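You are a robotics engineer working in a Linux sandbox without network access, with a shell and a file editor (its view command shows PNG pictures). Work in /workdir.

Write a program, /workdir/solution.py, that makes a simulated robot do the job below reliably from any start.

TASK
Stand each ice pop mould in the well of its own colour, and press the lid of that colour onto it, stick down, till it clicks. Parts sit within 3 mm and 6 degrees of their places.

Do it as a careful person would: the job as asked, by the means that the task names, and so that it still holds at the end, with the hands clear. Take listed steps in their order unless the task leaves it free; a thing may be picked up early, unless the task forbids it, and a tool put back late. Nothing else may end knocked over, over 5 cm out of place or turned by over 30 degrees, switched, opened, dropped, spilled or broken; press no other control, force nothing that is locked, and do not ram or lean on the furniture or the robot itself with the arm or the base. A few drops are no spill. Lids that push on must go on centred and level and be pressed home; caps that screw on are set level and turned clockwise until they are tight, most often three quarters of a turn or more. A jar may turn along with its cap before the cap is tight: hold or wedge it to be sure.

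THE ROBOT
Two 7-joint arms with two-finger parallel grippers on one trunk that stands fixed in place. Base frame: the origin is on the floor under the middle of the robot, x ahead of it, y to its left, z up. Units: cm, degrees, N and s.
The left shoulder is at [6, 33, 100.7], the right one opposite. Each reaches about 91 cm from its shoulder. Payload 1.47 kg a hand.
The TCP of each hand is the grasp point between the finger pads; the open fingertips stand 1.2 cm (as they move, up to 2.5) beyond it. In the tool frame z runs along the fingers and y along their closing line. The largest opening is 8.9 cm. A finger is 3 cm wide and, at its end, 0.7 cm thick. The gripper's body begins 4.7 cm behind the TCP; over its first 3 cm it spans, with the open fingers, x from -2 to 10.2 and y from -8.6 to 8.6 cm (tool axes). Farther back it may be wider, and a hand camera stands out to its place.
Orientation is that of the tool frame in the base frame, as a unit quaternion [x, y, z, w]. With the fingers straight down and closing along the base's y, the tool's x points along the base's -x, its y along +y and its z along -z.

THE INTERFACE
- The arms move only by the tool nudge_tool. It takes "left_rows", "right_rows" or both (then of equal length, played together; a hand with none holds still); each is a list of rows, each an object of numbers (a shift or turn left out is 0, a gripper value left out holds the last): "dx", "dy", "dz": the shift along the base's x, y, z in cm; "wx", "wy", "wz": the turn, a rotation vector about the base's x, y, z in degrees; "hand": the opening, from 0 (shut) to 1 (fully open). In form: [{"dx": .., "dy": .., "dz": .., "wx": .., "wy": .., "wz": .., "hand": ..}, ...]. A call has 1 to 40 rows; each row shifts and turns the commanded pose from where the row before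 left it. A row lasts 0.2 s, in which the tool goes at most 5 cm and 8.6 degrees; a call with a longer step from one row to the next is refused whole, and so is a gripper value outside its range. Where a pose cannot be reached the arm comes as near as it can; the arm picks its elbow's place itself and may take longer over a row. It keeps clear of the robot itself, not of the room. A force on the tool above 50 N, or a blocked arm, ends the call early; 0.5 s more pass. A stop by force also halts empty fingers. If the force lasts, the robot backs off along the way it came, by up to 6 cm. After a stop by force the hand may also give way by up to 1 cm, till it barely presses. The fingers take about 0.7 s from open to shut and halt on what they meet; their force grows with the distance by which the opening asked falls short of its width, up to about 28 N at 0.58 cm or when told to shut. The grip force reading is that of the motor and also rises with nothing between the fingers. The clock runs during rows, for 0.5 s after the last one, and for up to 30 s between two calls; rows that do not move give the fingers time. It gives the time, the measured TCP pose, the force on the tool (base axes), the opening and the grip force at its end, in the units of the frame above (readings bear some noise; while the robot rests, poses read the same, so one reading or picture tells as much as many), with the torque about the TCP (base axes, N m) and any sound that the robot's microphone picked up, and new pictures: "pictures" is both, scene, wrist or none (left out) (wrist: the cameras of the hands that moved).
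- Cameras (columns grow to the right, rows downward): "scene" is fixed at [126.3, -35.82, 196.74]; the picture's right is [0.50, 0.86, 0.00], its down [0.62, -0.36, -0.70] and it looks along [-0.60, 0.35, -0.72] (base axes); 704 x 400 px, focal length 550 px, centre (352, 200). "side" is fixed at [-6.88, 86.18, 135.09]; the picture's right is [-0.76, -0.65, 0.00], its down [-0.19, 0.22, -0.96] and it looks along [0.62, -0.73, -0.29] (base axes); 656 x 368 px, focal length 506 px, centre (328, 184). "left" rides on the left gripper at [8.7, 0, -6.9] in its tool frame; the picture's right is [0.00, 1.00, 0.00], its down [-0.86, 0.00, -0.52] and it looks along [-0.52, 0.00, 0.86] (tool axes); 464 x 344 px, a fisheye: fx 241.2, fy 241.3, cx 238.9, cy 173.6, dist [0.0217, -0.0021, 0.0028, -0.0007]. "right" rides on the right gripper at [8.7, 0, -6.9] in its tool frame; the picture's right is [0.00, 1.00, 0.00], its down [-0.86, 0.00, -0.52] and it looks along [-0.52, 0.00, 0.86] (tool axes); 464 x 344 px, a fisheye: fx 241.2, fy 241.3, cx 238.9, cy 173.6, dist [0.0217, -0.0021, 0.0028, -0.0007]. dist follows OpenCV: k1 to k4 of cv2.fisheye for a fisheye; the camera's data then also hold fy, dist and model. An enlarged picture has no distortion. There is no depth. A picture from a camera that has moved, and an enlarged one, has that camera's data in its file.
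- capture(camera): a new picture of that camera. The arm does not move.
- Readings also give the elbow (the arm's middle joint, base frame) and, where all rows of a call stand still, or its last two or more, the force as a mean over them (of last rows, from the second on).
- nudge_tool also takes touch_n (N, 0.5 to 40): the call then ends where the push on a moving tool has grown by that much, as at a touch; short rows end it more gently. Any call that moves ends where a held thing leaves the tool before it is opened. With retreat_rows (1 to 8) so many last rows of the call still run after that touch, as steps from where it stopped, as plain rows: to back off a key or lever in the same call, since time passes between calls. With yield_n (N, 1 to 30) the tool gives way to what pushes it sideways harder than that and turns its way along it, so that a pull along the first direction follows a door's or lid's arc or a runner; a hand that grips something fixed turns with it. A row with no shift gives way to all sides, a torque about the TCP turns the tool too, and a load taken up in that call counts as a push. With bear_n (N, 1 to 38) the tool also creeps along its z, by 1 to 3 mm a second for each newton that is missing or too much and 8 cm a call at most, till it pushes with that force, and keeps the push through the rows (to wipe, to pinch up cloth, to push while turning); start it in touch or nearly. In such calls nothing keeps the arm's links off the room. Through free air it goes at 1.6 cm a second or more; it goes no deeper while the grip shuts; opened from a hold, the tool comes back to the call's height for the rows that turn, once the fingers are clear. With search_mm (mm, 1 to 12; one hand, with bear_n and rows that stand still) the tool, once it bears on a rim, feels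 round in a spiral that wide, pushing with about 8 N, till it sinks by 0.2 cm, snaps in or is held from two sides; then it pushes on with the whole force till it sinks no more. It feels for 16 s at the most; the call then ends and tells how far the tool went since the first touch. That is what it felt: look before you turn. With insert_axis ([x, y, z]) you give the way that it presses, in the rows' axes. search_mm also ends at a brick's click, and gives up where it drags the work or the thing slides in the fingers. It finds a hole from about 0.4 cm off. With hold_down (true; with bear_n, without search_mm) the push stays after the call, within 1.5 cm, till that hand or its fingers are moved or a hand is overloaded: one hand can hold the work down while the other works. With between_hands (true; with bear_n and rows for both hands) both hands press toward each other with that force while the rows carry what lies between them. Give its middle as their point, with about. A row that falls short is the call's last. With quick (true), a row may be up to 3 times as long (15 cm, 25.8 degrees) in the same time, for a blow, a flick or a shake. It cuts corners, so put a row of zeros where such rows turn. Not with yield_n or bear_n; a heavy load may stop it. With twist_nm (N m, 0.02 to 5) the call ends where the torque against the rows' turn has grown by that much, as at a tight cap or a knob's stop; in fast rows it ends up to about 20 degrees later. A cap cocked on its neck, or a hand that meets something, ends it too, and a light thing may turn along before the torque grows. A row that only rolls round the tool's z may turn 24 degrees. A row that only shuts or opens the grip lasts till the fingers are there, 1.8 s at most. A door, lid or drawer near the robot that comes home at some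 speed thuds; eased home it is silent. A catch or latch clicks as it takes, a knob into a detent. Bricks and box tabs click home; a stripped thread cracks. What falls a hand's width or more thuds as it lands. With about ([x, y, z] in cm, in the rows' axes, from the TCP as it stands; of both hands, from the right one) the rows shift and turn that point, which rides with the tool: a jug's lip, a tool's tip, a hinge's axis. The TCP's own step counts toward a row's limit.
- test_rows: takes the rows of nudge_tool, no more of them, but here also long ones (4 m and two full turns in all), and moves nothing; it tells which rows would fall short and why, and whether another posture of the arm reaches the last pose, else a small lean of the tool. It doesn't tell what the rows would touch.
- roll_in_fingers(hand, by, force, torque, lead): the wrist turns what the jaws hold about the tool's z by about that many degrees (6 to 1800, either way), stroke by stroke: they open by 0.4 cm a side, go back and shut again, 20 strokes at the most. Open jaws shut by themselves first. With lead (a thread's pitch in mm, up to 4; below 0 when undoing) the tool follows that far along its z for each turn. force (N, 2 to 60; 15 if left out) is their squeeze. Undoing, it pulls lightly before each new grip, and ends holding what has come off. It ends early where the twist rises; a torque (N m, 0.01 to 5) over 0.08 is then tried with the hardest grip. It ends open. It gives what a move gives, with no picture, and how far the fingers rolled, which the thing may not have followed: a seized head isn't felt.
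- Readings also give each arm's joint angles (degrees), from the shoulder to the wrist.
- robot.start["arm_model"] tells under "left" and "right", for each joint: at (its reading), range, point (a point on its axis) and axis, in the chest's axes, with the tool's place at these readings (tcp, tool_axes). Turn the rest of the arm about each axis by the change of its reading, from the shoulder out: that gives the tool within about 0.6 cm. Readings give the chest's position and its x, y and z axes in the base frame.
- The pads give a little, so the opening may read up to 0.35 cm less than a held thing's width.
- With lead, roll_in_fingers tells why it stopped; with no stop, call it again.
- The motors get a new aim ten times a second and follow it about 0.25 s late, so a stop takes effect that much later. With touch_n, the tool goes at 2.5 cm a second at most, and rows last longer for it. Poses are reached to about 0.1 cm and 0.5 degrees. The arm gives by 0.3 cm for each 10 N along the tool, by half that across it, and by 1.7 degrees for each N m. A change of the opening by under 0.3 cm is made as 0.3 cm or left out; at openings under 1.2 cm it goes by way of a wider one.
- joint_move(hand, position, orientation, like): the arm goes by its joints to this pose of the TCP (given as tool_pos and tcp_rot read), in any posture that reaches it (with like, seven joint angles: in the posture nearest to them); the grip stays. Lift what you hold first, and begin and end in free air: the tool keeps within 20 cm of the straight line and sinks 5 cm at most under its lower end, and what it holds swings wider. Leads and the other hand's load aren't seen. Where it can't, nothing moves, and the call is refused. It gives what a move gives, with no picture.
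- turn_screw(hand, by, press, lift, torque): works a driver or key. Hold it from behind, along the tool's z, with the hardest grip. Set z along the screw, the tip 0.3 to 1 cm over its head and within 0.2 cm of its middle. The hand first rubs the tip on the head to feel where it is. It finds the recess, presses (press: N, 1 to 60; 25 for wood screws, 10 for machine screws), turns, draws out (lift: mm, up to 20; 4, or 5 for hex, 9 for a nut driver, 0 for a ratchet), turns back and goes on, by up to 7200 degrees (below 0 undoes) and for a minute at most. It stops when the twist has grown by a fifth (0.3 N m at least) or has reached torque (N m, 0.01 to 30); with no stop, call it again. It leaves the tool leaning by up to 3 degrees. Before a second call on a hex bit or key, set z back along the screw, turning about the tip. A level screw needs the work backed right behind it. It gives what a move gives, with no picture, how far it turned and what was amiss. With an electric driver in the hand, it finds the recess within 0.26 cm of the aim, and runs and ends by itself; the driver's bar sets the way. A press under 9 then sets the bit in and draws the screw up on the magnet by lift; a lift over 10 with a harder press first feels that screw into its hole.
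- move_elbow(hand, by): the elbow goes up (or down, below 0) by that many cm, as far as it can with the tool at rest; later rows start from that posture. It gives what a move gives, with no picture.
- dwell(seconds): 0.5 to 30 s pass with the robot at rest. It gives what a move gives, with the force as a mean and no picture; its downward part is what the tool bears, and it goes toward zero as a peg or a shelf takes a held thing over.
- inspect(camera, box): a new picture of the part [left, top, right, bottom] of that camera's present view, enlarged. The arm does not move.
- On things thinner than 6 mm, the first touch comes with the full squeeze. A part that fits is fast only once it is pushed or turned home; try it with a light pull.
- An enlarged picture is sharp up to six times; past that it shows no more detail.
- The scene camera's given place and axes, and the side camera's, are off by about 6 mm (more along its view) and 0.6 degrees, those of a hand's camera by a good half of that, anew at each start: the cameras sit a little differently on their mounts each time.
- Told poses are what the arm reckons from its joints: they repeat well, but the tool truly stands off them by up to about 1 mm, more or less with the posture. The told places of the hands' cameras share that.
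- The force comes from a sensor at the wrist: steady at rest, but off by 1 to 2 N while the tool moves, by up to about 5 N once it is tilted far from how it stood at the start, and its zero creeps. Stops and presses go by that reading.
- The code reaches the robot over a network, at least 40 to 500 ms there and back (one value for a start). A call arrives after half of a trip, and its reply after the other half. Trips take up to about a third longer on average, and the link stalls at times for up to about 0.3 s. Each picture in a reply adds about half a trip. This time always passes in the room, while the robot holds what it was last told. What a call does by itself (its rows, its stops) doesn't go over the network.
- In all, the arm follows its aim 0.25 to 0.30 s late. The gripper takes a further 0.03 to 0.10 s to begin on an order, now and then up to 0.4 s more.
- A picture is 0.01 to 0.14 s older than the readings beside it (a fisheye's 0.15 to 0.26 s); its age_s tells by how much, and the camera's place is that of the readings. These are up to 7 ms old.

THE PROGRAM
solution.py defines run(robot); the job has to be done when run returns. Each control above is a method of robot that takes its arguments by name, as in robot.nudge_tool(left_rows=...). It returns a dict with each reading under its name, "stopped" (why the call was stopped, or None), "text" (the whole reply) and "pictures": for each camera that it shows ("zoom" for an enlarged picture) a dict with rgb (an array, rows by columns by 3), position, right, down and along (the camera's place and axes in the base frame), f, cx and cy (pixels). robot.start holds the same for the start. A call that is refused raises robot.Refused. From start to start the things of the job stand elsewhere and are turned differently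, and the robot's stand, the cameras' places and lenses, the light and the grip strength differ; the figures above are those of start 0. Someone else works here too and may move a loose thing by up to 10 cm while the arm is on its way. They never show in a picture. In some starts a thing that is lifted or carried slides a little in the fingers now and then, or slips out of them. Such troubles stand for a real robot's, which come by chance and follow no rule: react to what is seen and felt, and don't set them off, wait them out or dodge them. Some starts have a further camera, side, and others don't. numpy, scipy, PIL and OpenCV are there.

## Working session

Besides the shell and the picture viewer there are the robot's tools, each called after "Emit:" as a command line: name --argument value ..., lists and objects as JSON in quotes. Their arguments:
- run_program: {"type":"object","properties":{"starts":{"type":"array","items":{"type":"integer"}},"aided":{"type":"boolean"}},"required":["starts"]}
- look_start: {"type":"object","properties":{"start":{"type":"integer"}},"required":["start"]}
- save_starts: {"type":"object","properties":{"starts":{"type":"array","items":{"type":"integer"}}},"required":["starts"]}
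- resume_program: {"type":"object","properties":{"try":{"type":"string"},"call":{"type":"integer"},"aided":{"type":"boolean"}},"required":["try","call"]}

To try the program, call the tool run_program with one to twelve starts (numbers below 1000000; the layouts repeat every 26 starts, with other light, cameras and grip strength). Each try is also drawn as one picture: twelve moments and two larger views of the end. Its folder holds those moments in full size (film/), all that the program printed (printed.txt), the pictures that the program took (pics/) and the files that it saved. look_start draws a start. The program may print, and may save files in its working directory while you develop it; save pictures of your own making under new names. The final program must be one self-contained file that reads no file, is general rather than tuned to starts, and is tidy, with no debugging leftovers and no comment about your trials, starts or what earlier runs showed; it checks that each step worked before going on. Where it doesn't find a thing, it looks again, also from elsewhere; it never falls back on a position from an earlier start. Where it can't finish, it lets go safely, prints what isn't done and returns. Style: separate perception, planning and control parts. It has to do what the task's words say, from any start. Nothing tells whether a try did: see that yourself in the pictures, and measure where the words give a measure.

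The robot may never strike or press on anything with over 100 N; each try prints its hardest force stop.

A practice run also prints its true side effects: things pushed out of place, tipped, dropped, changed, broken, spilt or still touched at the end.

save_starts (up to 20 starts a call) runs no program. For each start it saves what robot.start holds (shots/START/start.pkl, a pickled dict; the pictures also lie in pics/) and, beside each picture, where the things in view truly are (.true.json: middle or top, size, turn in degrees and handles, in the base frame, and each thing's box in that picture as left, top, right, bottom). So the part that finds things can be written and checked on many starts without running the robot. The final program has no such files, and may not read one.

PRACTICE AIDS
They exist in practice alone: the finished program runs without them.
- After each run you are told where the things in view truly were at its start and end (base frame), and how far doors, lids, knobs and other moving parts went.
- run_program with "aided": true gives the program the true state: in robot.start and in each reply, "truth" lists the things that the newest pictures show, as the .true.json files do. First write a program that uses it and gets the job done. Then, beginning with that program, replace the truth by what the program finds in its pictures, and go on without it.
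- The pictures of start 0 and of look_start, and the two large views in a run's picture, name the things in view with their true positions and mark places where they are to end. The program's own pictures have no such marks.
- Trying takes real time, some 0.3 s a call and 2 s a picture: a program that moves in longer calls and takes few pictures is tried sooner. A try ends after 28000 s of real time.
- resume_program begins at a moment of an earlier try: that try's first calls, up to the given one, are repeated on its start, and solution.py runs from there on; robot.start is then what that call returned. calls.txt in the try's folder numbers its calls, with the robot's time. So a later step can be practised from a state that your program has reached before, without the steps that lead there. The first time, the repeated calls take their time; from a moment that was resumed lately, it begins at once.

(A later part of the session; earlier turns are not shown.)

```bash
cd /workdir && cat src/a_geometry.py src/b_views.py
```

```text
"""Stand five ice pop moulds in their wells and press their lids on.

The lids stand on their handles, so each is taken by its stick with one hand and
passed to the other, which holds the handle and brings it stick down.

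Units are cm, degrees and N. Poses are 4 x 4 matrices in the robot's base frame.
"""
import contextlib
import copy
import itertools
import re
import time
from collections import Counter, namedtuple

import cv2
import numpy as np
from scipy.spatial.transform import Rotation


# =============================================================================
# Geometry
# =============================================================================

def shift(x=0.0, y=0.0, z=0.0):
    pose = np.eye(4)
    pose[:3, 3] = x, y, z
    return pose


def turn(x=0.0, y=0.0, z=0.0):
    """Pose turned by a rotation vector."""
    pose = np.eye(4)
    pose[:3, :3] = cv2.Rodrigues(np.radians([x, y, z]))[0]
    return pose


def nudged(pose, step):
    """The pose shifted by step[:3] and turned by step[3:], in its own axes."""
    return pose @ shift(*step[:3]) @ turn(*step[3:])


def inverse(pose):
    result = np.eye(4)
    result[:3, :3] = pose[:3, :3].T
    result[:3, 3] = -pose[:3, :3].T @ pose[:3, 3]
    return result


def apply(pose, points):
    return np.asarray(points, float) @ pose[:3, :3].T + pose[:3, 3]


def step_between(start, end):
    """Shift and rotation vector from one pose to another, in the base's axes."""
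    rotation = Rotation.from_matrix(end[:3, :3] @ start[:3, :3].T)
    return np.r_[end[:3, 3] - start[:3, 3], rotation.as_rotvec(degrees=True)]


def stepped(pose, step):
    """The pose shifted by step[:3] and turned by step[3:], in the base's axes."""
    result = turn(*step[3:]) @ pose
    result[:3, 3] = pose[:3, 3] + step[:3]
    return result


def gap_between(start, end):
    """Distance and angle between two poses."""
    step = step_between(start, end)
    return np.linalg.norm(step[:3]), np.linalg.norm(step[3:])


def heading(pose):
    return np.degrees(np.arctan2(pose[1, 0], pose[0, 0]))


def wrapped(angle, period=360.0):
    return (angle + period / 2) % period - period / 2


def unit(vectors):
    return vectors / np.maximum(np.linalg.norm(vectors, axis=-1, keepdims=True), 1e-9)


class Solid:
    """Convex body between two rounded rectangles (half length, half width, radius, z).

    `mouth` is the outline of an opening in its upper face.
    """
    ANGLES = np.concatenate([np.linspace(0, 90, 7) + 90 * k for k in range(4)])
    COUNT = len(ANGLES)

    def __init__(self, lower, upper, mouth=None):
        self.lower, self.upper = self.ring(*lower), self.ring(*upper)
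        self.mouth = None if mouth is None else self.ring(*mouth, upper[3])
        self.corners = np.r_[self.lower, self.upper]
        self.centre = self.corners.mean(0)
        self.radius = np.linalg.norm(self.corners - self.centre, axis=1).max()
        around = np.roll(self.lower + self.upper, -1, 0) - self.lower - self.upper
        sides = unit(np.cross(around, self.upper - self.lower))
        self.normals = np.r_[sides, [[0, 0, -1], [0, 0, 1]]]
        self.offsets = np.r_[(sides * self.lower).sum(1), -lower[3], upper[3]]

    @classmethod
    def ring(cls, length, width, radius, z):
        angles = np.radians(cls.ANGLES)
        x = np.repeat([1, -1, -1, 1], cls.COUNT // 4) * (length - radius)
        y = np.repeat([1, 1, -1, -1], cls.COUNT // 4) * (width - radius)
        return np.c_[x + radius * np.cos(angles), y + radius * np.sin(angles), np.full(cls.COUNT, z)]

    def hides(self, points, eye, margin=0.0):
        """Whether the body, grown by the margin, stands between the points and the eye."""
        outside = points @ self.normals.T - self.offsets - margin
        rate = (eye - points) @ self.normals.T
        crossing = -outside / np.where(np.abs(rate) < 1e-9, 1e-9, rate)
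        enters = np.where(rate < 0, crossing, -np.inf).max(1)
        leaves = np.where(rate >= 0, crossing, np.inf).min(1)
        return np.maximum(enters, 0.002) < np.minimum(leaves, 1.0)

    def edges(self, eye):
        """Segments (start, end, kind) that show from the eye."""
        facing = self.normals @ eye > self.offsets
        sides, bottom, top = facing[:-2], facing[-2], facing[-1]
        lower_next, upper_next = np.roll(self.lower, -1, 0), np.roll(self.upper, -1, 0)
        groups = [(self.lower, lower_next, sides != bottom, OUTLINE),
                  (self.upper, upper_next, sides != top, OUTLINE),
                  (lower_next, upper_next, sides != np.roll(sides, -1), OUTLINE)]
        if self.mouth is not None and top:
            groups += [(self.upper, upper_next, sides, RIM),
                       (self.mouth, np.roll(self.mouth, -1, 0), np.ones_like(sides), MOUTH)]
        if bottom:
            groups.append((self.lower, lower_next, sides, CREASE))
        return (np.concatenate([start[shown] for start, _, shown, _ in groups]),
                np.concatenate([end[shown] for _, end, shown, _ in groups]),
                np.concatenate([np.full(shown.sum(), kind) for _, _, shown, kind in groups]))


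# Kinds of edges: against the background, outer and inner edge of a rim, between two faces.
OUTLINE, RIM, MOUTH, CREASE = range(4)


def prism(length, width, radius, bottom, top, mouth=None):
    return Solid((length, width, radius, bottom), (length, width, radius, top), mouth)


# =============================================================================
# The parts. Each has x along its length and z from its closed to its open end.
# =============================================================================

COLOURS = ("pink", "blue", "green", "yellow", "red")  # as the wells follow each other
TABLE_HEIGHT = 90.0
PLATE_HEIGHT, WELL_HEIGHT, WELL_PITCH = 1.03, 4.16, 4.4
MOULD_HEIGHT = 8.43
HANDLE_WIDTH, STICK_WIDTH, CAP_BACK, CAP_LIP, LID_HEIGHT = 2.18, 0.44, 3.17, 4.2, 9.68
LID_TOUCH, LID_HOME = 3.7, 3.52  # the mould's rim along the lid's z, loosely on and clicked home

SHAPES = {
    "well": [prism(2.49, 1.6, 1.4, PLATE_HEIGHT, WELL_HEIGHT, (2.245, 1.355, 1.16))],
    "mould": [Solid((2.0, 1.1, 0.89, 0.0), (2.295, 1.39, 1.19, MOULD_HEIGHT), (2.01, 1.11, 0.91))],
    "lid": [prism(2.645, 1.745, 1.56, CAP_BACK, CAP_LIP, (2.445, 1.55, 1.37)),
            prism(0.69, STICK_WIDTH / 2, 0.19, LID_HOME, LID_HEIGHT),
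            prism(1.6, 0.79, 0.69, 0.4, CAP_BACK),
            prism(1.895, HANDLE_WIDTH / 2, 0.98, 0.0, 0.4)],
}


class Piece:
    """A coloured part at a pose within a body; a body is a list of pieces."""

    def __init__(self, kind, colour, pose=np.eye(4)):
        self.kind, self.colour, self.pose = kind, colour, pose
        self.solids, self.part = SHAPES[kind], (kind, colour)

    def moved(self, pose):
        return Piece(self.kind, self.colour, pose @ self.pose)

    def reversed(self):
        """The piece turned end for end."""
        length = max(solid.upper[0, 2] for solid in self.solids)
        return Piece(self.kind, self.colour, self.pose @ shift(z=length) @ turn(x=180))

    def corners(self):
        return apply(self.pose, np.concatenate([solid.corners for solid in self.solids]))

    def middle(self):
        corners = self.corners()
        return (corners.min(0) + corners.max(0)) / 2


def placed(body, pose):
    return [piece.moved(pose) for piece in body]


def solids_of(pieces):
    return [(solid, piece.pose) for piece in pieces for solid in piece.solids]


def well_pose(colour):
    """Pose of a well in the rack's frame."""
    return shift(y=(COLOURS.index(colour) - 2) * WELL_PITCH)


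def resting(kind, tilt, spin=0.0):
    """Pose of a part, tipped over by the tilt, that rests on z = 0 with its middle over the origin."""
    piece = Piece(kind, None, turn(x=tilt) @ turn(z=spin))
    return shift(*-piece.middle()[:2], -piece.corners()[:, 2].min()) @ piece.pose


WELLS = [Piece("well", colour, well_pose(colour)) for colour in COLOURS]
PLATE = prism(3.6, 11.6, 0.3, 0.0, PLATE_HEIGHT)
PARTS = list(itertools.product(("mould", "lid"), COLOURS))
# How the parts come to rest on the table; standing is the first.
RESTS = {"mould": [resting("mould", *way) for way in ((0,), (88,), (88, 90), (180,))],
         "lid": [resting("lid", *way) for way in ((0,), (78,), (105,), (77, 90), (110, 90))]}


# =============================================================================
# The hand, in the tool's frame
# =============================================================================

HANDS = ("left", "right")
FULL_OPENING = 8.9
CAMERA = shift(8.7, 0, -6.93) @ turn(y=-31.17) @ turn(z=90)
FINGER_BOXES = 4  # so many of the hand's boxes are the fingers


def finger_reach(opening):
    """How far the fingertips stand beyond the TCP."""
    return 2.45 - 0.09 * (opening / 2 - 0.7) ** 2


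def hand_boxes(opening):
    """Boxes (lower corner, upper corner) that hold the hand."""
    y, tip = opening / 2, finger_reach(opening)
    one_side = [((-1.5, y, tip - 4.45), (1.5, y + 0.7, tip)),
                ((-0.8, y, tip - 6.7), (0.8, y + 1.35, tip - 0.35)),
                ((-1.3, y + 0.3, -6.0), (1.3, y + 2.7, tip - 3.7)),
                ((-1.0, y + 2.7, -8.0), (1.0, min(y + 4.75, 8.6), tip - 4.6))]
    boxes = []
    for low, high in one_side:
        boxes += [(low, high), ((low[0], -high[1], low[2]), (high[0], -low[1], high[2]))]
    return np.array(boxes + [((-2.2, -5.1, -8.0), (2.2, 5.1, -4.7)),     # palm
                             ((-3.9, -5.1, -15.0), (3.9, 5.1, -8.0)),    # body
                             ((-6.0, -1.8, -13.0), (-3.0, 1.8, -7.5)),   # box on its back
                             ((3.5, -0.6, -12.0), (8.0, 0.6, -8.0)),     # camera stalk
                             ((7.2, -1.5, -9.7), (11.2, 1.5, -5.7)),     # camera
                             ((-5.0, -5.0, -30.0), (5.0, 5.0, -15.0))])  # wrist


def hand_screens(tool, opening):
    """The fingers, their links and the palm as (solid, pose), to tell what they hide."""
    screens = []
    for low, high in hand_boxes(opening)[:2 * FINGER_BOXES + 1]:
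        (x, y, _), (length, width, _) = (low + high) / 2, (high - low) / 2
        screens.append((prism(length, width, 0.05, low[2], high[2]), tool @ shift(x, y)))
    return screens


# =============================================================================
# Perception: pictures
# =============================================================================

WOOD, PALE, UNKNOWN = 5, 6, 7  # labels of pixels that have none of the parts' colours


def label_colours(rgb):
    """For each pixel the index of its part colour, or WOOD, PALE or UNKNOWN (dark)."""
    smooth = cv2.GaussianBlur(rgb.astype(np.float32) / 255, (0, 0), 0.7)
    hue, strength, value = cv2.split(cv2.cvtColor(smooth, cv2.COLOR_RGB2HSV))
    hue = np.where(hue > 290, hue - 360, hue)
    red = (hue > -4) & (hue < 16) & (strength > 0.55)
    tests = [(hue < 9) & (hue > -45) & (strength > 0.2) & ~red,
             (hue > 195) & (hue < 255) & (strength > 0.27),
             (hue > 66) & (hue < 160) & (strength > 0.3),
             (hue > 33) & (hue < 62) & (strength > np.clip(0.62 - (hue - 36) * 0.016, 0.42, 0.68)),
             red]
    labels = np.where((strength > 0.22) & (hue > 9) & (hue < 48), WOOD, PALE).astype(np.uint8)
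    labels[value < 0.22] = UNKNOWN
    for index, test in enumerate(tests):
        labels[test & (value > 0.13)] = index
    return labels


def camera_pose(picture):
    axes = np.array([picture["right"], picture["down"], picture["along"]], float).T
    pose = shift(*picture["position"])
    pose[:3, :3] = Rotation.from_matrix(axes).as_matrix()
    return pose


class View:
    """A picture with its camera.

    `mount` corrects the camera's told pose; `screens` are parts of the robot in its way.
    """

    def __init__(self, picture, mount=np.eye(4), screens=()):
        self.rgb = np.asarray(picture["rgb"])
        self.size = np.array(self.rgb.shape[1::-1])
        self.told = camera_pose(picture)
        self.pose = self.told @ mount
        self.focal = np.array([picture["f"], picture.get("fy", picture["f"])], float)
        self.centre = np.array([picture["cx"], picture["cy"]], float) - 0.5
        self.fisheye = picture["dist"] if picture.get("model") == "fisheye" else None
        self.labels = label_colours(self.rgb)
        self.smooth = cv2.GaussianBlur(self.rgb.astype(np.float32), (0, 0), 0.8)
        self.screens = list(screens)

    @property
    def eye(self):
        return self.pose[:3, 3]

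    def project(self, points, pose=None):
        local = apply(inverse(self.pose if pose is None else pose), points)
        if self.fisheye is None:
            flat = local[..., :2] / np.maximum(local[..., 2:], 0.1)
        else:
            radius = np.maximum(np.linalg.norm(local[..., :2], axis=-1, keepdims=True), 1e-9)
            angle = np.arctan2(radius, local[..., 2:])
            bend = 1 + sum(k * angle ** (2 * n + 2) for n, k in enumerate(self.fisheye))
            flat = local[..., :2] / radius * angle * bend
        return flat * self.focal + self.centre

    def contains(self, pixels, border=0.0):
        return ((pixels >= border) & (pixels <= self.size - 1 - border)).all(-1)

    def pixels_per_cm(self, points):
        return self.focal[0] / np.linalg.norm(points - self.eye, axis=-1)

    def outlines(self, solids):
        """The convex outline of each (solid, pose), in eighths of a pixel."""
        pixels = self.project(np.array([apply(pose, solid.corners) for solid, pose in solids]))
        return [cv2.convexHull(corners) for corners in np.round(8 * np.clip(pixels, -4000, 4000)).astype(np.int32)]

    def silhouette(self, solids, grow=0):
        """Mask of the pixels that the (solid, pose) cover."""
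        mask = np.zeros(self.labels.shape, np.uint8)
        for outline in self.outlines(solids) if solids else ():
            cv2.fillConvexPoly(mask, outline, 1, shift=3)
        return cv2.dilate(mask, np.ones((2 * grow + 1, 2 * grow + 1), np.uint8)) > 0


# =============================================================================
# Perception: finding a body by its silhouette
# =============================================================================

Match = namedtuple("Match", "score share pose")


class Search:
    """Finds bodies in some views; the pixels of the `known` pieces count for nothing."""
    CELL = 0.5
    XS, YS, ZS = np.arange(32, 92, CELL), np.arange(-62, 56, CELL), np.arange(0.5, 13, 1.0)

    def __init__(self, views, known=()):
        self.views = views
        self.labels, self.cells = [], {}
        for view in views:
            coloured = (view.labels < WOOD).astype(np.uint8)
            blurred = cv2.dilate(coloured, cv2.getStructuringElement(cv2.MORPH_CROSS, (3, 3))) > coloured
            self.labels.append(np.where(view.silhouette(view.screens) | blurred, UNKNOWN, view.labels))
        self.explain(known)

    def explain(self, pieces):
        for view, labels in zip(self.views, self.labels):
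            for piece in pieces:
                grow = min(int(0.25 * view.pixels_per_cm(piece.pose[:3, 3])), 20)
                covered = view.silhouette(solids_of([piece]), grow)
                labels[covered & (self.votes(piece)[labels] > 0)] = UNKNOWN

    def branch(self):
        """A copy that can be told of pieces without changing this search."""
        branch = copy.copy(self)
        branch.labels = [labels.copy() for labels in self.labels]
        return branch

    @staticmethod
    def votes(piece):
        """What each label says for the piece being there."""
        votes = np.array([-0.25] * len(COLOURS) + [-1.0, -0.05 if piece.kind == "well" else -0.6, -0.03])
        votes[COLOURS.index(piece.colour)] = 1.0
        if piece.colour == "red":
            votes[COLOURS.index("pink")] = 0.5  # its gloss looks pink
        return votes.astype(np.float32)

    def cover(self, pieces):
        """Area (cm2) that speaks for the pieces less that against them, and their seen area."""
        score = area = 0.0
        for view, labels in zip(self.views, self.labels):
            for piece in pieces:
                outlines = view.outlines(solids_of([piece]))
                corners = np.concatenate(outlines)[:, 0] // 8
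                low, high = np.maximum(corners.min(0), 0), np.minimum(corners.max(0) + 2, view.size)
                if (high <= low).any():
                    continue
                mask = np.zeros((high - low)[::-1], np.uint8)
                for outline in outlines:
                    cv2.fillConvexPoly(mask, outline - 8 * low.astype(np.int32), 1, shift=3)
                counts = np.bincount(labels[low[1]:high[1], low[0]:high[0]][mask > 0], minlength=UNKNOWN + 1)
                scale = view.pixels_per_cm(piece.pose[:3, 3]) ** -2
                score += scale * counts @ self.votes(piece)
                area += scale * counts[:UNKNOWN].sum()
        return score, area

    def polish(self, body, pose, steps):
        """Take the given steps, and ever smaller ones, while the silhouette fits better."""
        best = self.cover(placed(body, pose))[0]
        for size in (1.0, 0.5, 0.2):
            for _ in range(10):
                before = best
                for step in size * np.r_[steps, -steps]:
                    trial = nudged(pose, step)
                    score = self.cover(placed(body, trial))[0]
                    if score > best:
                        best, pose = score, trial
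                if best == before:
                    break
        return pose

    def candidates(self, body, table, headings, count):
        """The best poses on a grid over the table, judged by points within the body."""
        if table not in self.cells:
            grid = np.stack(np.meshgrid(table + self.ZS, self.XS, self.YS, indexing="ij"), -1)[..., [1, 2, 0]]
            pixels = [np.round(view.project(grid)) for view in self.views]
            seen = [view.contains(at) for view, at in zip(self.views, pixels)]
            self.cells[table] = [(inside, at[inside].astype(int).T) for inside, at in zip(seen, pixels)]
        scores = np.zeros((len(headings), len(self.XS), len(self.YS)), np.float32)
        for piece in body:
            field = np.zeros((len(self.ZS), len(self.XS), len(self.YS)), np.float32)
            for labels, (seen, (u, v)) in zip(self.labels, self.cells[table]):
                field[seen] += self.votes(piece)[labels[v, u]]
            points = apply(piece.pose, np.concatenate(
                [solid.centre + share * (solid.corners[3::7] - solid.centre)
                 for solid in piece.solids for share in (0.4, 0.85)]))
            for score, angle in zip(scores, headings):
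                for x, y, z in apply(turn(z=angle), points):
                    layer = field[int(np.clip(z, 0, len(self.ZS) - 1))]
                    score += np.roll(layer, (-round(x / self.CELL), -round(y / self.CELL)), (0, 1))
        poses = []
        for _ in range(count):
            k, i, j = np.unravel_index(scores.argmax(), scores.shape)
            if scores[k, i, j] <= 0:
                break
            poses.append(shift(self.XS[i], self.YS[j], table) @ turn(z=headings[k]))
            scores[:, max(i - 6, 0):i + 7, max(j - 6, 0):j + 7] = 0
        return poses

    def match(self, body, pose):
        score, area = self.cover(placed(body, pose))
        return Match(score, score / max(area, 6.0), pose)

    def lean(self, piece):
        """The best match near the piece's pose, free of the table."""
        frame = shift(*piece.middle())
        centred = piece.moved(inverse(frame))
        return self.match([Piece(*piece.part)], self.polish([centred], frame, np.diag([0.8] * 3 + [12] * 3)) @ centred.pose)

    def matches(self, body, table, rest=np.eye(4), sweep=180):
        """Matches of the body, resting as `rest`, at the likeliest places on the table."""
        resting = placed(body, rest)
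        span = max(np.linalg.norm(piece.corners()[:, :2], axis=1).max() for piece in resting)
        steps = np.diag([0.6, 0.6, 0, 0, 0, np.degrees(0.6 / span)])[[0, 1, 5]]
        for pose in self.candidates(resting, table, np.arange(0, sweep, 12.0), 4):
            pose = self.polish(resting, pose, steps[:2])
            turned = [pose @ turn(z=angle) for angle in np.arange(0, sweep, 20)]
            pose = self.polish(resting, max(turned, key=lambda trial: self.match(resting, trial).score), steps)
            yield self.match(body, pose @ rest)
```

```bash
cd /workdir && cat src/c_fit.py src/d_scene.py
```

```text
# =============================================================================
# Perception: measuring a pose from edges
# =============================================================================

def hidden(points, eye, solids, margin):
    """Which of the points the (solid, pose) hide from the eye."""
    result = np.zeros(len(points), bool)
    middle = points.mean(0)
    sight, spread = unit(middle - eye), np.linalg.norm(points - middle, axis=1).max()
    for solid, pose in solids:
        if np.linalg.norm(np.cross(apply(pose, solid.centre) - eye, sight)) < spread + solid.radius + margin:
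            local = inverse(pose)
            result |= solid.hides(apply(local, points), apply(local, eye), margin)
    return result


def edge_points(view, piece, scene):
    """Points on the piece's edges that the view should show, their kinds and outward normals."""
    kin = view.silhouette(solids_of([other for other in scene if other.colour == piece.colour]))
    found = []
    for solid in piece.solids:
        eye = apply(inverse(piece.pose), view.eye)
        start, end, kinds = solid.edges(eye)
        lengths = np.linalg.norm(np.cross(end - start, unit(start - eye)), axis=1)  # as they look from the eye
        marks = np.arange(0.01, lengths.sum(), 0.13 * solid.upper[:, 1].max() ** 0.6)
        index = np.searchsorted(np.cumsum(lengths), marks)
        back = (np.cumsum(lengths)[index] - marks) / lengths[index]
        local, kinds = end[index] - back[:, None] * (end - start)[index], kinds[index]
        points = apply(piece.pose, local)
        pixels = view.project(points)
        tangents = unit(view.project(apply(piece.pose, local + 0.01 * unit(end - start)[index])) - pixels)
        normals = tangents[:, ::-1] * [1, -1]
        middles = np.where(kinds[:, None] == OUTLINE, solid.centre, solid.upper.mean(0))
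        normals *= np.where(((pixels - view.project(apply(piece.pose, middles))) * normals).sum(1) < 0, -1, 1)[:, None]
        beyond = pixels + normals * np.maximum(0.12 * view.pixels_per_cm(points), 2.0)[:, None]
        others = [(other, pose) for other, pose in solids_of(scene) if not (other is solid and pose is piece.pose)]
        keep = (view.contains(pixels, 4) & view.contains(beyond)
                & ~hidden(points, view.eye, others, 0.03) & ~hidden(points, view.eye, view.screens, 0.1))
        if piece.kind == "well":
            keep &= local[:, 2] > WELL_HEIGHT - 0.8  # lower down the wall mirrors the white plate
        u, v = np.round(beyond[keep]).astype(int).T
        kinds = np.where((kinds[keep] == OUTLINE) & kin[v, u], CREASE, kinds[keep])
        found.append((points[keep], kinds, normals[keep]))
    return [np.concatenate(column) for column in zip(*found)]


def profiles(image, pixels, normals, offsets):
    """The image along each normal, averaged a little along the edge."""
    total = 0.0
    for across in (-1.5, 0.0, 1.5):
        at = (pixels + across * normals[:, ::-1] * [1, -1])[:, None] + normals[:, None] * offsets[:, None]
        at = at.astype(np.float32)
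        total = total + cv2.remap(image, at[..., 0], at[..., 1], cv2.INTER_LINEAR, borderMode=cv2.BORDER_REPLICATE)
    return total / 3


def match_edges(view, piece, scene, reach):
    """Edge points of the piece, with their normals and the pixels where the picture has them.

    Only matched points are returned; the last value is the number that were looked for.
    """
    points, kinds, normals = edge_points(view, piece, scene)
    if reach > 0.2:  # from afar only the signed edges are safe
        points, normals, kinds = (column[kinds != CREASE] for column in (points, normals, kinds))
    if not len(points):
        return points, normals, normals, 0
    pixels, scale = view.project(points), view.pixels_per_cm(points.mean(0))
    span, lag = max(int(reach * scale), 2), int(np.clip(0.08 * scale, 2, 5))
    offsets = np.arange(-span - lag - 3, span + lag + 4.0)
    member = (view.labels == COLOURS.index(piece.colour)).astype(np.float32)
    colours = profiles(view.smooth, pixels, normals, offsets)
    inside = profiles(member, pixels, normals, offsets)
    light = np.log(colours.max(2) + 20)

    def falls(values):
        sums = np.cumsum(values, 1)
        middle = np.arange(lag + 3, len(offsets) - lag - 3)
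        return (sums[:, middle - 1] - sums[:, middle - lag - 1] - sums[:, middle + lag] + sums[:, middle]) / lag

    glow = falls(inside * np.clip(colours.max(2) / 110, 0, 1))
    shade = falls(light) * inside[:, lag + 3:-lag - 3]
    plain = np.linalg.norm(falls(np.log(colours + 20)), axis=2)
    coloured = inside[:, :lag + 3].mean(1, keepdims=True)
    glossy = (coloured < 0.5) & (coloured.mean() > 0.3)  # where gloss hides the colour, any contrast will do
    outline = np.maximum(glow * np.minimum(4 * plain, 1), 0.6 * np.minimum(plain, 1) * glossy)
    strength = np.choose(kinds[:, None], [outline, 2 * shade + glow, -2 * shade - glow, 1.5 * np.abs(shade)])
    near = offsets[lag + 3:-lag - 3]
    best = (strength * np.exp(-0.5 * (near / span) ** 2)).argmax(1)
    rows = np.arange(len(points))
    matched = strength[rows, best] > 0.2

    best = best + lag + 3
    contrast = unit(colours[rows, best + lag] - colours[rows, best - lag])
    window = best[:, None] + np.arange(-3, 4)
    slope = ((colours[rows[:, None], window + 1] - colours[rows[:, None], window - 1]) * contrast[:, None]).sum(2)
    weight = np.maximum(slope - 0.5 * slope.max(1, keepdims=True), 0) + 1e-9
    offset = (weight * offsets[window]).sum(1) / weight.sum(1)
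    targets = pixels + normals * offset[:, None]
    return points[matched], normals[matched], targets[matched], len(points)


def fit_edges(views, body, others, poses_of, spread, reaches):
    """Find the parameters at which the body's edges lie on those of the pictures.

    `poses_of(parameters)` gives the body's pose and each camera's; `spread` is how far each
    parameter is expected to lie from zero. Returns the parameters and, for each view, the
    share of the edges that fit and their number.
    """
    spread = np.asarray(spread, float)
    values = np.zeros(len(spread))
    for reach in reaches:
        pose, cameras = poses_of(values)
        pieces, matches = placed(body, pose), []
        for view, camera in zip(views, cameras):
            view.pose = camera
            found = [match_edges(view, piece, pieces + list(others), reach) for piece in pieces]
            points, normals, targets = (np.concatenate([entry[k] for entry in found]) for k in range(3))
            matches.append((apply(inverse(pose), points), normals / view.pixels_per_cm(points)[:, None],
                            targets, sum(entry[3] for entry in found)))

        def misses(trial):
            body_pose, camera_poses = poses_of(trial)
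            return [((view.project(apply(body_pose, points), camera) - targets) * normals).sum(1)
                    for view, camera, (points, normals, targets, _) in zip(views, camera_poses, matches)]

        for tolerance in (reach, reach / 2.5, reach / 5):
            miss = np.concatenate(misses(values))
            jacobian = np.array([np.concatenate(misses(values + step)) - miss for step in np.diag(spread * 1e-3)]) * 1e3
            weights = 1 / (1 + (miss / tolerance) ** 2) ** 2 / max(0.06, reach / 3) ** 2
            normal = (jacobian * weights) @ jacobian.T + np.eye(len(values))
            values = values - spread * np.linalg.solve(normal, (jacobian * weights) @ miss + values / spread)
    counts = [np.exp(-0.5 * (miss / 0.04) ** 2).sum() for miss in misses(values)]
    return values, [(count / max(match[3], 1), count) for count, match in zip(counts, matches)]


REACHES = (0.6, 0.5, 0.35, 0.25, 0.18, 0.14, 0.12, 0.1)


def measure(views, body, pose, spread, others=(), reaches=REACHES):
    """The body's pose near the given one, and the share of its edges that fit (0 if few show)."""
    cameras = [view.pose for view in views]
    values, fits = fit_edges(views, body, others, lambda step: (nudged(pose, step), cameras), spread, reaches)
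    return nudged(pose, values), max(share if count >= 25 else 0.0 for share, count in fits)


def calibrate(views, rack, others):
    """A hand camera's mount and the rack's pose, from views of the rack from several sides."""
    def poses_of(values):
        return nudged(rack, values[:6]), [nudged(view.told, values[6:]) for view in views]

    spread = [1.0, 1.0, 0.3, 0.1, 0.1, 4.0] + [0.35] * 3 + [0.4] * 3
    values, fits = fit_edges(views, WELLS, others, poses_of, spread, (0.9, 0.7) + REACHES)
    return nudged(np.eye(4), values[6:]), nudged(rack, values[:6]), min(share for share, _ in fits)


# =============================================================================
# Perception: where everything is
# =============================================================================

FOUND = 0.45  # the least share of a silhouette that has to fit
# Shares of edges that have to fit: of the rack, of a held part, of a free part, and to leave no doubt.
FAINT, MEASURED, CLEAR, SURE = 0.3, 0.4, 0.5, 0.7
# How far a pose may be off, along and about its three axes.
RACK_SPREAD = [0.4, 0.4, 0.03, 0.02, 0.02, 1.0]
RESTING_SPREAD = [1.0, 1.0, 0.1, 0.4, 0.4, 15]
LEANING_SPREAD = [1.0, 1.0, 0.7, 10, 10, 15]
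LOAD_SPREAD = [0.5, 0.1, 0.5, 1.5, 8, 2.5]  # a held part moves mostly in the plane of the pads
UNTURNED_SPREAD = [0.5, 0.05, 0.5, 0.2, 0.2, 1.0]


def refine(view, body, pose, spread, others):
    """Measure a body that may be well off the given pose, if need be starting from all sides of it."""
    first = measure([view], body, pose, spread, others)
    if first[1] > SURE:
        return first
    steps = np.diag(spread)[np.array(spread) > [0.3] * 3 + [3] * 3]
    best = max((measure([view], body, nudged(pose, step), spread, others) for step in np.r_[steps, -steps]),
               key=lambda fit: fit[1])
    if max(best[1], first[1]) < CLEAR:
        afar = measure([view], body, Search([view], others).polish(body, pose, steps / 2), spread, others)
        best = max(best, afar, key=lambda fit: fit[1])
    return measure([view], body, best[0], spread, others) if best[1] > first[1] + 0.04 else first


def measure_piece(view, piece, spread, others):
    """The share of the piece's edges that fit, and the piece where they do."""
    frame = shift(*piece.middle())
    centred = piece.moved(inverse(frame))
    frame, share = refine(view, [centred], frame, spread, others)
    return share, centred.moved(frame)


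def lookalikes(piece, table):
    """The ways of resting on the table that look much like the piece from afar."""
    x, y, z = piece.pose[:3, 2]
    upright = abs(z) > 0.9
    base = shift(*piece.middle()[:2], table) @ turn(z=heading(piece.pose) if upright else np.degrees(np.arctan2(x, -y)))
    return [Piece(*piece.part, base @ turn(z=flip) @ rest) for rest in RESTS[piece.kind]
            for flip in ((0,) if upright else (0, 180)) if (abs(rest[2, 2]) > 0.9) == upright]


class Scene:
    """What is known of the table: the rack, the parts in place in it and the loose parts."""

    def __init__(self):
        self.rack = None
        self.seated = set()
        self.loose = {}
        self.refuted = []  # pieces that a close look did not bear out
        self.zone = None   # outline of the area where the job's things stood, free of other things

    @property
    def table(self):
        return TABLE_HEIGHT if self.rack is None else self.rack[2, 3]

    @staticmethod
    def in_rack(part):
        """The part at its place, in the rack's frame."""
        kind, colour = part
        pose = well_pose(colour) @ shift(z=PLATE_HEIGHT)
        return Piece(kind, colour, pose if kind == "mould" else pose @ shift(z=MOULD_HEIGHT + LID_HOME) @ turn(x=180))

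    def seat(self, part):
        return self.in_rack(part).moved(self.rack)

    def rack_body(self):
        return WELLS + [self.in_rack(part) for part in PARTS if part in self.seated]

    def rack_corners(self):
        return np.concatenate([well.corners() for well in placed(WELLS, self.rack)])

    def pieces(self, but=()):
        known = [] if self.rack is None else placed(self.rack_body(), self.rack)
        return [piece for piece in known + list(self.loose.values()) if piece.part not in but]

    def find_rack(self, views):
        """Look for the rack all over the table; returns whether it was found."""
        search, body = Search(views), self.rack_body()
        score, share, pose = max(search.matches(body, self.table, sweep=360), key=lambda match: match.score,
                                 default=Match(0.0, 0.0, None))
        if share < FOUND / 3:  # from above, the wells show mostly their white floors
            return False
        if self.rack is None or search.match(body, self.rack).score < 0.8 * score:
            self.rack = pose
        return True

    def forget(self, part):
        self.seated.discard(part)
        self.loose.pop(part, None)

    def credit(self, piece):
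        """Less than 1 for a piece that is much like a refuted one."""
        return 0.6 ** sum(other.part == piece.part and np.linalg.norm(other.middle() - piece.middle()) < 2
                          and abs(other.pose[:3, 2] @ piece.pose[:3, 2]) > 0.9 for other in self.refuted)

    def best_match(self, search, part):
        """The score and pose that fit a part best: where it was, at its place or anywhere on the table."""
        body = [Piece(*part)]
        known = [self.seat(part)] + ([self.loose[part]] if part in self.loose else [])
        options = [(1.1, search.match(body, piece.pose)) for piece in known]
        for index, rest in enumerate(RESTS[part[0]]):
            weight, sweep = (0.9, 360) if index else (1.0, 180)  # parts are likelier to stand
            options += [(weight, match) for match in search.matches(body, self.table, rest, sweep)]
        for _, match in sorted(options, key=lambda option: -option[1].score)[:2]:
            options.append((0.75, search.lean(Piece(*part, match.pose))))
        options = [(weight * self.credit(Piece(*part, match.pose)) * match.score, match.pose)
                   for weight, match in options if match.share > FOUND]
        if part in self.loose and search.cover(known[1:])[1] < 6:
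            options.append((20.0, known[1].pose))  # out of sight, it is taken to be where it was
        return max(options, key=lambda option: option[0], default=(0.0, None))

    def find_parts(self, views, wanted):
        """Look for the wanted parts anew; returns those that aren't found."""
        search = Search(views, self.pieces(but=wanted))
        for colour in COLOURS:
            # A mould and its lid look much alike, so each in turn gets the first choice.
            outcomes = []
            for order in itertools.permutations(part for part in wanted if part[1] == colour):
                branch, total, found = search.branch(), 0.0, []
                for part in order:
                    score, pose = self.best_match(branch, part)
                    if pose is not None:
                        total += score
                        found.append(Piece(*part, pose))
                        branch.explain(found[-1:])
                outcomes.append((total, branch, found))
            _, search, found = max(outcomes, key=lambda outcome: outcome[0])
            for part in order:
                self.forget(part)
            for piece in found:
                if piece.kind == "mould" and gap_between(piece.pose, self.seat(piece.part).pose)[0] < 0.01:
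                    self.seated.add(piece.part)
                else:
                    self.loose[piece.part] = piece  # a lid counts as loose till it is heard to click
        return [part for part in wanted if part not in self.seated and part not in self.loose]

    def mark_zone(self):
        corners = np.concatenate([piece.corners() for piece in self.pieces()])
        self.zone = cv2.convexHull(corners[:, :2].astype(np.float32))

    def within_zone(self, point):
        """How far the point lies within the zone; below zero outside of it."""
        return cv2.pointPolygonTest(self.zone, (float(point[0]), float(point[1])), True)

    def to_safety(self, points):
        """The shifts (x, y) that bring the points well away from the table's edges, which may be close to the zone."""
        low, high = self.zone[:, 0].min(0) + 8, self.zone[:, 0].max(0) - 8
        return np.clip(points[..., :2], low, [np.inf, high[1]]) - points[..., :2]

    def exposure(self, tools, load):
        """For each tool pose, how far the load is from where it would stay on the table if it fell."""
        return np.linalg.norm(self.to_safety(np.asarray(tools) @ np.r_[load.middle(), 1]), axis=-1)

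    def gone(self, view):
        """The loose parts in whose place the view shows bare table."""
        covered, result = view.silhouette(view.screens, 2), []
        for part, piece in self.loose.items():
            if view.contains(view.project(piece.corners())).all():
                labels = view.labels[view.silhouette(solids_of([piece])) & ~covered]
                if (len(labels) > 60 and (labels == WOOD).mean() > 0.6
                        and (labels == COLOURS.index(piece.colour)).mean() < 0.12):
                    result.append(part)
        return result

    def measure_loose(self, view, part):
        """Correct a loose part's pose, or forget the part if it isn't seen; returns whether it was."""
        piece = self.loose.pop(part)

        def best_fit(guesses, spread):
            return max((measure_piece(view, guess, spread, self.pieces()) for guess in guesses), key=lambda fit: fit[0])

        share, found = best_fit([piece], RESTING_SPREAD)
        if share < SURE:
            share, found = best_fit([found] + lookalikes(piece, self.table), RESTING_SPREAD)
        if share < CLEAR:
            share, found = best_fit([piece, piece.reversed()], LEANING_SPREAD)
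            share -= 0.1  # with more freedom, more fits by chance
        if share < CLEAR:
            self.refuted.append(piece)
        else:
            self.loose[part] = found
        return part in self.loose

    def measure_rack(self, view, others):
        """Correct the rack's pose; returns whether it was seen."""
        body = [piece for piece in self.rack_body() if piece.kind != "lid"]
        others = others + self.pieces(but=[piece.part for piece in body])
        pose, share = refine(view, body, self.rack, RACK_SPREAD, others)
        if share > FAINT:
            self.rack = pose
        return share > FAINT

    def measure_seated(self, view, part, others):
        """The pose of a part that is in its place, or None."""
        piece = self.seat(part)
        frame = self.seat(("mould", piece.colour)).pose @ shift(z=MOULD_HEIGHT)
        body = [piece.moved(inverse(frame))]
        found, share = refine(view, body, frame, [0.4, 0.4, 0.08, 1.0, 1.0, 3], others + self.pieces(but=[part]))
        if share < CLEAR:
            return None
        if gap_between(frame, found)[0] > 0.8:  # more than the play in a well: the rack has moved
            self.rack = shift(*(found - frame)[:2, 3]) @ self.rack
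        return found @ body[0].pose


def measure_load(view, tool, load, others):
    """The piece in the fingers, in the tool's frame, or None if it isn't seen there."""
    pose, share = refine(view, [load], tool, LOAD_SPREAD, others)
    unturned, unturned_share = measure([view], [load], tool, UNTURNED_SPREAD, others)
    if unturned_share > share - 0.06:  # a turn is believed only where it shows
        pose = unturned
    return load.moved(inverse(tool) @ pose) if share > MEASURED else None


def has_slid(view, tool, load, others):
    """Whether the piece fits the view clearly better somewhere else in the fingers."""
    here = measure([view], [load], tool, [0.01] * 3 + [0.05] * 3, others, REACHES[-2:])[1]
    pose, share = refine(view, [load], tool, LOAD_SPREAD, others)
    return share > here + 0.2 and np.abs(load.moved(pose).corners() - load.moved(tool).corners()).max() > 0.3


def find_load(view, tool, load, others):
    """Roughly where a piece is that has swung or slid far in the fingers, in the tool's frame."""
    search = Search([view], others)
    pose = max((tool @ turn(y=angle) for angle in range(-120, 121, 10)),
               key=lambda trial: search.cover([load.moved(trial)])[0])
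    return load.moved(inverse(tool) @ search.polish([load], pose, np.diag(LOAD_SPREAD)[[0, 2, 4]]))
```

```bash
cd /workdir && cat src/e_arm.py src/f_room.py src/h_hand.py
```

```text
# =============================================================================
# Planning: the arms' kinematics
# =============================================================================

class Arm:
    """Kinematics of one arm, for many postures at a time."""
    STIFFNESS = np.array([1500, 1500, 1000, 1000, 1000, 800, 800])  # of the joints, N m a radian
    TOOL_GIVE = np.diag([0.015, 0.015, 0.03])                       # cm for each N, in the tool's axes

    def __init__(self, start, side):
        model = start["arm_model"][side]
        chest = shift(*start["chest position"])
        chest[:3, :3] = np.array(start["chest axes"]).T
        self.rest, self.limits = np.array(model["at"]), np.array(model["range"])
        self.points, self.axes = apply(chest, model["point"]), unit(np.array(model["axis"]) @ chest[:3, :3].T)
        self.tool = shift(*apply(chest, model["tcp"]))
        self.tool[:3, :3] = Rotation.from_matrix(chest[:3, :3] @ np.array(model["tool_axes"]).T).as_matrix()
        self.shoulder = self.points[0]
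        posture = np.array([-22.0, -12, 0, 88, 0, 100, 0])
        self.parked = self.forward(posture)[0][0], posture

    def may_reach(self, pose):
        return np.linalg.norm(pose[:3, 3] - 25 * pose[:3, 2] - self.shoulder) < 74

    def forward(self, joints):
        """Tool poses of the postures, and a point on each joint's axis and its direction."""
        joints = np.atleast_2d(joints)
        poses, points, axes = np.tile(np.eye(4), (len(joints), 1, 1)), [], []
        for point, axis, angles in zip(self.points, self.axes, np.radians(joints - self.rest).T):
            points.append(poses[:, :3, :3] @ point + poses[:, :3, 3])
            axes.append(poses[:, :3, :3] @ axis)
            cross, angles = np.cross(np.eye(3), axis), angles[:, None, None]
            link = np.tile(np.eye(4), (len(joints), 1, 1))
            link[:, :3, :3] += np.sin(angles) * cross + (1 - np.cos(angles)) * (cross @ cross)
            link[:, :3, 3] = point - link[:, :3, :3] @ point
            poses = poses @ link
        return poses @ self.tool, np.stack(points, 1), np.stack(axes, 1)

    def give(self, joints):
        """The step (cm, degrees) by which the tool gives way, as a matrix on the force."""
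        (tool,), (points,), (axes,) = self.forward(joints)
        levers = np.cross(axes, tool[:3, 3] - points)
        bends = levers / 100 / self.STIFFNESS[:, None]
        return np.r_[levers.T @ bends + tool[:3, :3] @ self.TOOL_GIVE @ tool[:3, :3].T, np.degrees(axes.T @ bends)]

    def sweep(self, start, end):
        """Tool poses on the joints' way from one posture to another."""
        count = int(np.abs((end - start) * [1, 1, 1, 1, 0.5, 0.5, 0.2]).max() / 1.5) + 2
        return self.forward(np.linspace(start, end, count))[0]

    def solve(self, poses, leeway=0.0):
        """Postures with the elbow straight up that reach the poses, and their strain."""
        poses = np.reshape(poses, (-1, 4, 4))
        wrist = poses[:, :3, 3] - 25 * poses[:, :3, 2] - self.shoulder
        joints = np.tile([0.0, 15, 0, 80, 0, 80, 0], (len(poses), 1))
        joints[:, 0] = np.degrees(np.arctan2(wrist[:, 1], wrist[:, 0])) * np.sign(self.axes[0, 2])
        for tries in range(28):
            tools, points, axes = self.forward(joints)
            twist = Rotation.from_matrix(poses[:, :3, :3] @ tools[:, :3, :3].transpose(0, 2, 1)).as_rotvec()
            roll = (twist * axes[:, 6]).sum(1)
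            error = np.c_[(poses[:, :3, 3] - tools[:, :3, 3]) / 30, twist]
            jacobian = np.concatenate([np.cross(axes, tools[:, None, :3, 3] - points) / 30, axes], 2)
            jacobian[:, 2] = 0
            normal = jacobian.transpose(0, 2, 1) @ jacobian + 1e-3 * np.eye(6)
            step = (jacobian @ np.linalg.solve(normal, error[..., None]))[..., 0]
            step *= np.minimum(1, 0.35 / np.maximum(np.abs(step[:, :6]).max(1, keepdims=True), 1e-9))
            step[np.abs(roll) > 0.8] = np.eye(7)[6] * roll[np.abs(roll) > 0.8, None]
            joints += np.degrees(step)
            joints[:, 3] = np.clip(joints[:, 3], 30, 175)
            if ((np.abs(step).max(1) < 1e-4) | (joints[:, 3] == 30) & (tries > 12)).all():
                break
        joints[:, 6] = wrapped(joints[:, 6])
        return joints, np.where(np.linalg.norm(error, axis=1) < 2e-3, self.strain(joints, leeway), np.inf)

    def strain(self, joints, leeway):
        """0 for an easy posture; more near a limit, the other shoulder, a stretched elbow or a straight wrist."""
        to_limit = np.minimum(joints - self.limits[:, 0], self.limits[:, 1] - joints).min(1)
        slack = np.stack([(to_limit - 10) / 30, (joints[:, 3] - 42) / 25, (joints[:, 5] - 15) / 25,
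                          (135 - np.abs(joints[:, 4])) / 30, (joints[:, 1] + 50) / 30, (68 - joints[:, 0]) / 15])
        return np.where(slack.min(0) < -leeway, np.inf, (np.maximum(1 - slack, 0) ** 2).sum(0))


# =============================================================================
# Planning: keeping clear
# =============================================================================

def surface_points(solids, spacing=0.5):
    """Points spread over the solids' surfaces."""
    points = []
    for solid in solids:
        lower, upper = (np.r_[ring, ring[:1]] for ring in (solid.lower, solid.upper))
        around = np.r_[0, np.cumsum(np.linalg.norm(np.diff(upper, axis=0), axis=1))]
        marks = np.arange(0, around[-1], spacing)
        lower, upper = (np.stack([np.interp(marks, around, axis) for axis in ring.T], 1) for ring in (lower, upper))
        shares = np.linspace(0, 1, int((upper[0, 2] - lower[0, 2]) / spacing) + 2)
        points += [lower + share * (upper - lower) for share in shares]
        points += [(ring + ring.mean(0)) / 2 for ring in (lower, upper)]
    return np.concatenate(points)


SURFACES = {kind: surface_points(solids) for kind, solids in SHAPES.items()}
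BOUNDS = {kind: np.array([(solid.corners.min(0), solid.corners.max(0)) for solid in solids])
          for kind, solids in SHAPES.items()}
PLATE_SURFACE = surface_points([PLATE])
BOX_CORNERS = np.array(list(itertools.product((0, 1), repeat=3)))


def corners_of(boxes):
    return boxes[:, BOX_CORNERS, [0, 1, 2]].reshape(-1, 3)


def hand_points(tool, opening):
    """Points spread over a hand's surface."""
    points = []
    for low, high in hand_boxes(opening):
        grid = np.stack(np.meshgrid(*[np.linspace(a, b, int((b - a) / 1.2) + 2) for a, b in zip(low, high)]), -1)
        points.append(grid[((grid == low) | (grid == high)).any(-1)])
    return apply(tool, np.concatenate(points))


def distance_to_points(boxes, pose, points, limit=3.0):
    """Least distance of the posed boxes from the points (below zero: they overlap), up to the limit."""
    local = (points - pose[:3, 3]) @ pose[:3, :3]
    local = local[((local > boxes[:, 0].min(0) - limit) & (local < boxes[:, 1].max(0) + limit)).all(1), None]
    return np.maximum(boxes[:, 0] - local, local - boxes[:, 1]).max(2).min(initial=limit)


class Obstacles:
    """The table, the known parts and the unknown things that stand beyond them."""
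    CLUTTER_HEIGHT = 11.5

    def __init__(self, scene, but=(), extra=np.zeros((0, 3))):
        self.table = scene.table
        self.far_edge = 0.0 if scene.zone is None else scene.zone[:, 0, 0].max() + 2.0
        points = [apply(piece.pose, SURFACES[piece.kind]) for piece in scene.pieces(but)]
        if scene.rack is not None and ("rack", None) not in but:
            points.append(apply(scene.rack, PLATE_SURFACE))
        self.points = np.concatenate(points + [extra])

    def ceiling(self, pose):
        """The height above which nothing stands near the pose."""
        near = np.linalg.norm(self.points[:, :2] - pose[:2, 3], axis=1) < 14
        return self.points[near & (self.points[:, 2] < self.table + 15), 2].max(initial=self.table + 10)

    def hand_clearance(self, tools, opening):
        boxes = hand_boxes(opening)
        lowest = (np.array(tools)[:, 2] @ np.c_[corners_of(boxes), np.ones(8 * len(boxes))].T).min()
        return min([lowest - self.table] + [distance_to_points(boxes, tool, self.points) for tool in tools])

    def load_clearance(self, tools, load):
        return min(distance_to_points(BOUNDS[load.kind], tool @ load.pose, self.points) for tool in tools)

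    def intrusion(self, tools, opening, load=None):
        """How far the hand or its load reaches in among the unknown things."""
        corners = corners_of(hand_boxes(opening))
        corners = corners if load is None else np.r_[corners, load.corners()]
        points = np.concatenate([apply(tool, corners) for tool in tools])
        return max(np.minimum(points[:, 0] - self.far_edge, 2 * (self.table + self.CLUTTER_HEIGHT - points[:, 2])).max(), 0)

    def passage(self, tools, opening, load=None):
        """Least clearance of a hand and its load that pass through free air."""
        clearance = self.hand_clearance(tools, opening)
        if load is not None:
            lowest = min(load.moved(tool).corners()[:, 2].min() for tool in tools)
            clearance = min(clearance, self.load_clearance(tools, load), lowest - self.table)
        return clearance

    def headroom(self, tools, opening, load=None):
        """The same, with regard to the unknown things as well."""
        return self.passage(tools, opening, load) - self.intrusion(tools, opening, load)


# =============================================================================
# Control: one hand
# =============================================================================

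class Setback(Exception):
    """A step did not work out; the job looks at the table again and goes on from there."""


class Hand:
    """Moves one hand and keeps track of its pose and of what it holds."""

    def __init__(self, robot, side):
        self.robot, self.side = robot, side
        self.arm = Arm(robot.start, side)
        self.lens = View(robot.start["pictures"][side])
        self.mount = None     # correction of the camera's told pose, once it is calibrated
        self.load = None      # the held piece, in the tool's frame
        self.held_width = 0.0
        self.way_out = []     # poses by which the hand leaves its present work
        self.clicked = False  # whether a click was heard since the fingers last shut
        self.read(robot.start)
        self.pose = self.measured

    def read(self, reply):
        self.joints, self.force, self.torque, self.opening, position, rotation = (
            np.array(reply[f"{self.side}_{name}"], float)[()]
            for name in ("joint angles", "wrist_force", "wrist_torque", "opening", "tool_pos", "tcp_rot"))
        self.measured = shift(*position)
        self.measured[:3, :3] = Rotation.from_quat(rotation).as_matrix()
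        self.settled = False

    def carried(self):
        """The held piece in the base frame, as a list."""
        return [] if self.load is None else [self.load.moved(self.pose)]

    # ---- moving ----

    def command(self, target, control, **arguments):
        """Call a control that is to end at the target pose; returns whether it was stopped early."""
        reply = control(**arguments)
        self.read(reply)
        self.pose = self.measured if reply["stopped"] else target
        self.clicked |= bool(re.search("heard:.*(snap|click)", reply["text"]))
        if self.load is not None and self.opening < 0.45 * self.held_width:
            lost, self.load, self.pose = self.load, None, self.measured
            raise Setback(f"the {lost.colour} {lost.kind} slipped out of the {self.side} hand")
        return bool(reply["stopped"])

    def glide(self, poses, pace=2.5, opening=None, **options):
        """Go straight from pose to pose at that many cm a row, and set the fingers on the way."""
        rows = []
        for start, end in zip([self.pose] + poses, poses):
            step = step_between(start, end)
            count = int(max(np.linalg.norm(step[:3]) / pace, np.linalg.norm(step[3:]) / 5)) + 1
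            rows += [dict(zip(("dx", "dy", "dz", "wx", "wy", "wz"), map(float, step / count)))] * count
        if opening is not None:
            rows[0] = dict(rows[0], hand=float(min(opening / FULL_OPENING, 1.0)))
        return any(self.command(poses[-1], self.robot.nudge_tool, **{f"{self.side}_rows": rows[k:k + 40]}, **options)
                   for k in range(0, len(rows), 40))

    def expect(self, target):
        distance, angle = gap_between(self.measured, target)
        if distance > 0.8 or angle > 3:
            self.pose = self.measured
            raise Setback(f"the {self.side} hand stopped {distance:.1f} cm and {angle:.0f} degrees short")

    def move(self, poses, opening=None):
        self.glide(poses, opening=opening)
        self.expect(poses[-1])

    def travel(self, stops):
        """Go by the joints from stop to stop."""
        for pose, posture in stops:
            try:
                self.command(pose, self.robot.joint_move, hand=self.side, position=pose[:3, 3].tolist(),
                             orientation=Rotation.from_matrix(pose[:3, :3]).as_quat().tolist(), like=posture.tolist())
            except self.robot.Refused:
                self.glide(list(self.arm.sweep(self.joints, posture)[1:-1]) + [pose], pace=4.0)
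            self.expect(pose)

    def back_out(self):
        way, self.way_out = self.way_out, []
        if way:
            self.move(way)

    # ---- touching ----

    def glide_true(self, target, pace, **options):
        """Go to the target, making up first for what the arm stands off its aim."""
        aim, self.pose = self.pose, self.measured
        return self.glide([aim, target], pace, **options)

    def feel(self, target):
        """Go straight toward the target till something is in the way; returns how much of the way is left."""
        for _ in range(3):
            start = self.pose
            if not self.glide_true(target, 0.5, touch_n=3.0):
                self.expect(target)
                return 0.0
            left = gap_between(self.pose, target)[0]
            if left < 0.9 or gap_between(start, self.pose)[0] < 0.25:
                break
        return left

    def set_on(self, target, push):
        """Go to the target and so much further that the tool would push on it with that force."""
        self.glide_true(stepped(target, self.arm.give(self.joints) @ push), 0.4)

    def contact(self, point, zero):
        """Where, seen from the point, the load is pushed; `zero` is the force and torque without a push."""
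        force, torque = self.force - zero[0], 100 * (self.torque - zero[1])
        return np.cross(force, torque - np.cross(point - self.measured[:3, 3], force)) / (force @ force + 1)

    def press_till_click(self, axis, zero):
        """Push along the axis, harder step by step and never sideways, then ease off."""
        for push in (15, 25, 34, 42):
            step = self.arm.give(self.joints) @ (push * axis + self.force - zero[0])
            if self.glide([stepped(self.pose, step)], 0.5) or self.clicked:
                break
        self.glide([self.measured], 1.0)

    # ---- the fingers ----

    def set_fingers(self, opening):
        rows = [{"hand": float(min(opening / FULL_OPENING, 1.0))}]
        self.command(self.pose, self.robot.nudge_tool, **{f"{self.side}_rows": rows})

    def open(self, opening):
        self.load = None
        if abs(self.opening - min(opening, FULL_OPENING)) > 0.3:
            self.set_fingers(opening)

    def grip(self, load, width):
        """Shut the fingers on the load; they open again if they don't meet its width."""
        self.set_fingers(0.0)
        if not max(width - 0.5, 0.5 * width) < self.opening < width + 0.45:
            met = self.opening
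            self.open(width + PICK_PLAY)
            raise Setback(f"the fingers shut to {met:.1f} cm on the {load.colour} {load.kind}")
        self.load, self.held_width, self.clicked = load, self.opening, False

    # ---- the camera ----

    def look(self, points=None, screens=()):
        """A view from the hand's camera: all of it, or enlarged around the points."""
        if not self.settled:
            time.sleep(0.4)
            self.settled = True
        mount = np.eye(4) if self.mount is None else self.mount
        if points is None:
            picture = self.robot.capture(camera=self.side)["pictures"][self.side]
        else:
            pixels = self.lens.project(points, self.pose @ CAMERA @ mount)
            half = np.clip(0.55 * np.ptp(pixels, axis=0).max() + 14, 40, self.lens.size.min() // 2 - 1)
            middle = np.clip((pixels.min(0) + pixels.max(0)) / 2, half, self.lens.size - half)
            corner, size = (middle - half).astype(int), int(2 * half)
            box = [*corner.tolist(), *(corner + size).tolist()]
            picture = self.robot.inspect(camera=self.side, box=box)["pictures"]["zoom"]
        self.pose = camera_pose(picture) @ inverse(CAMERA)
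        return View(picture, mount, hand_screens(self.pose, self.opening) + list(screens))
```

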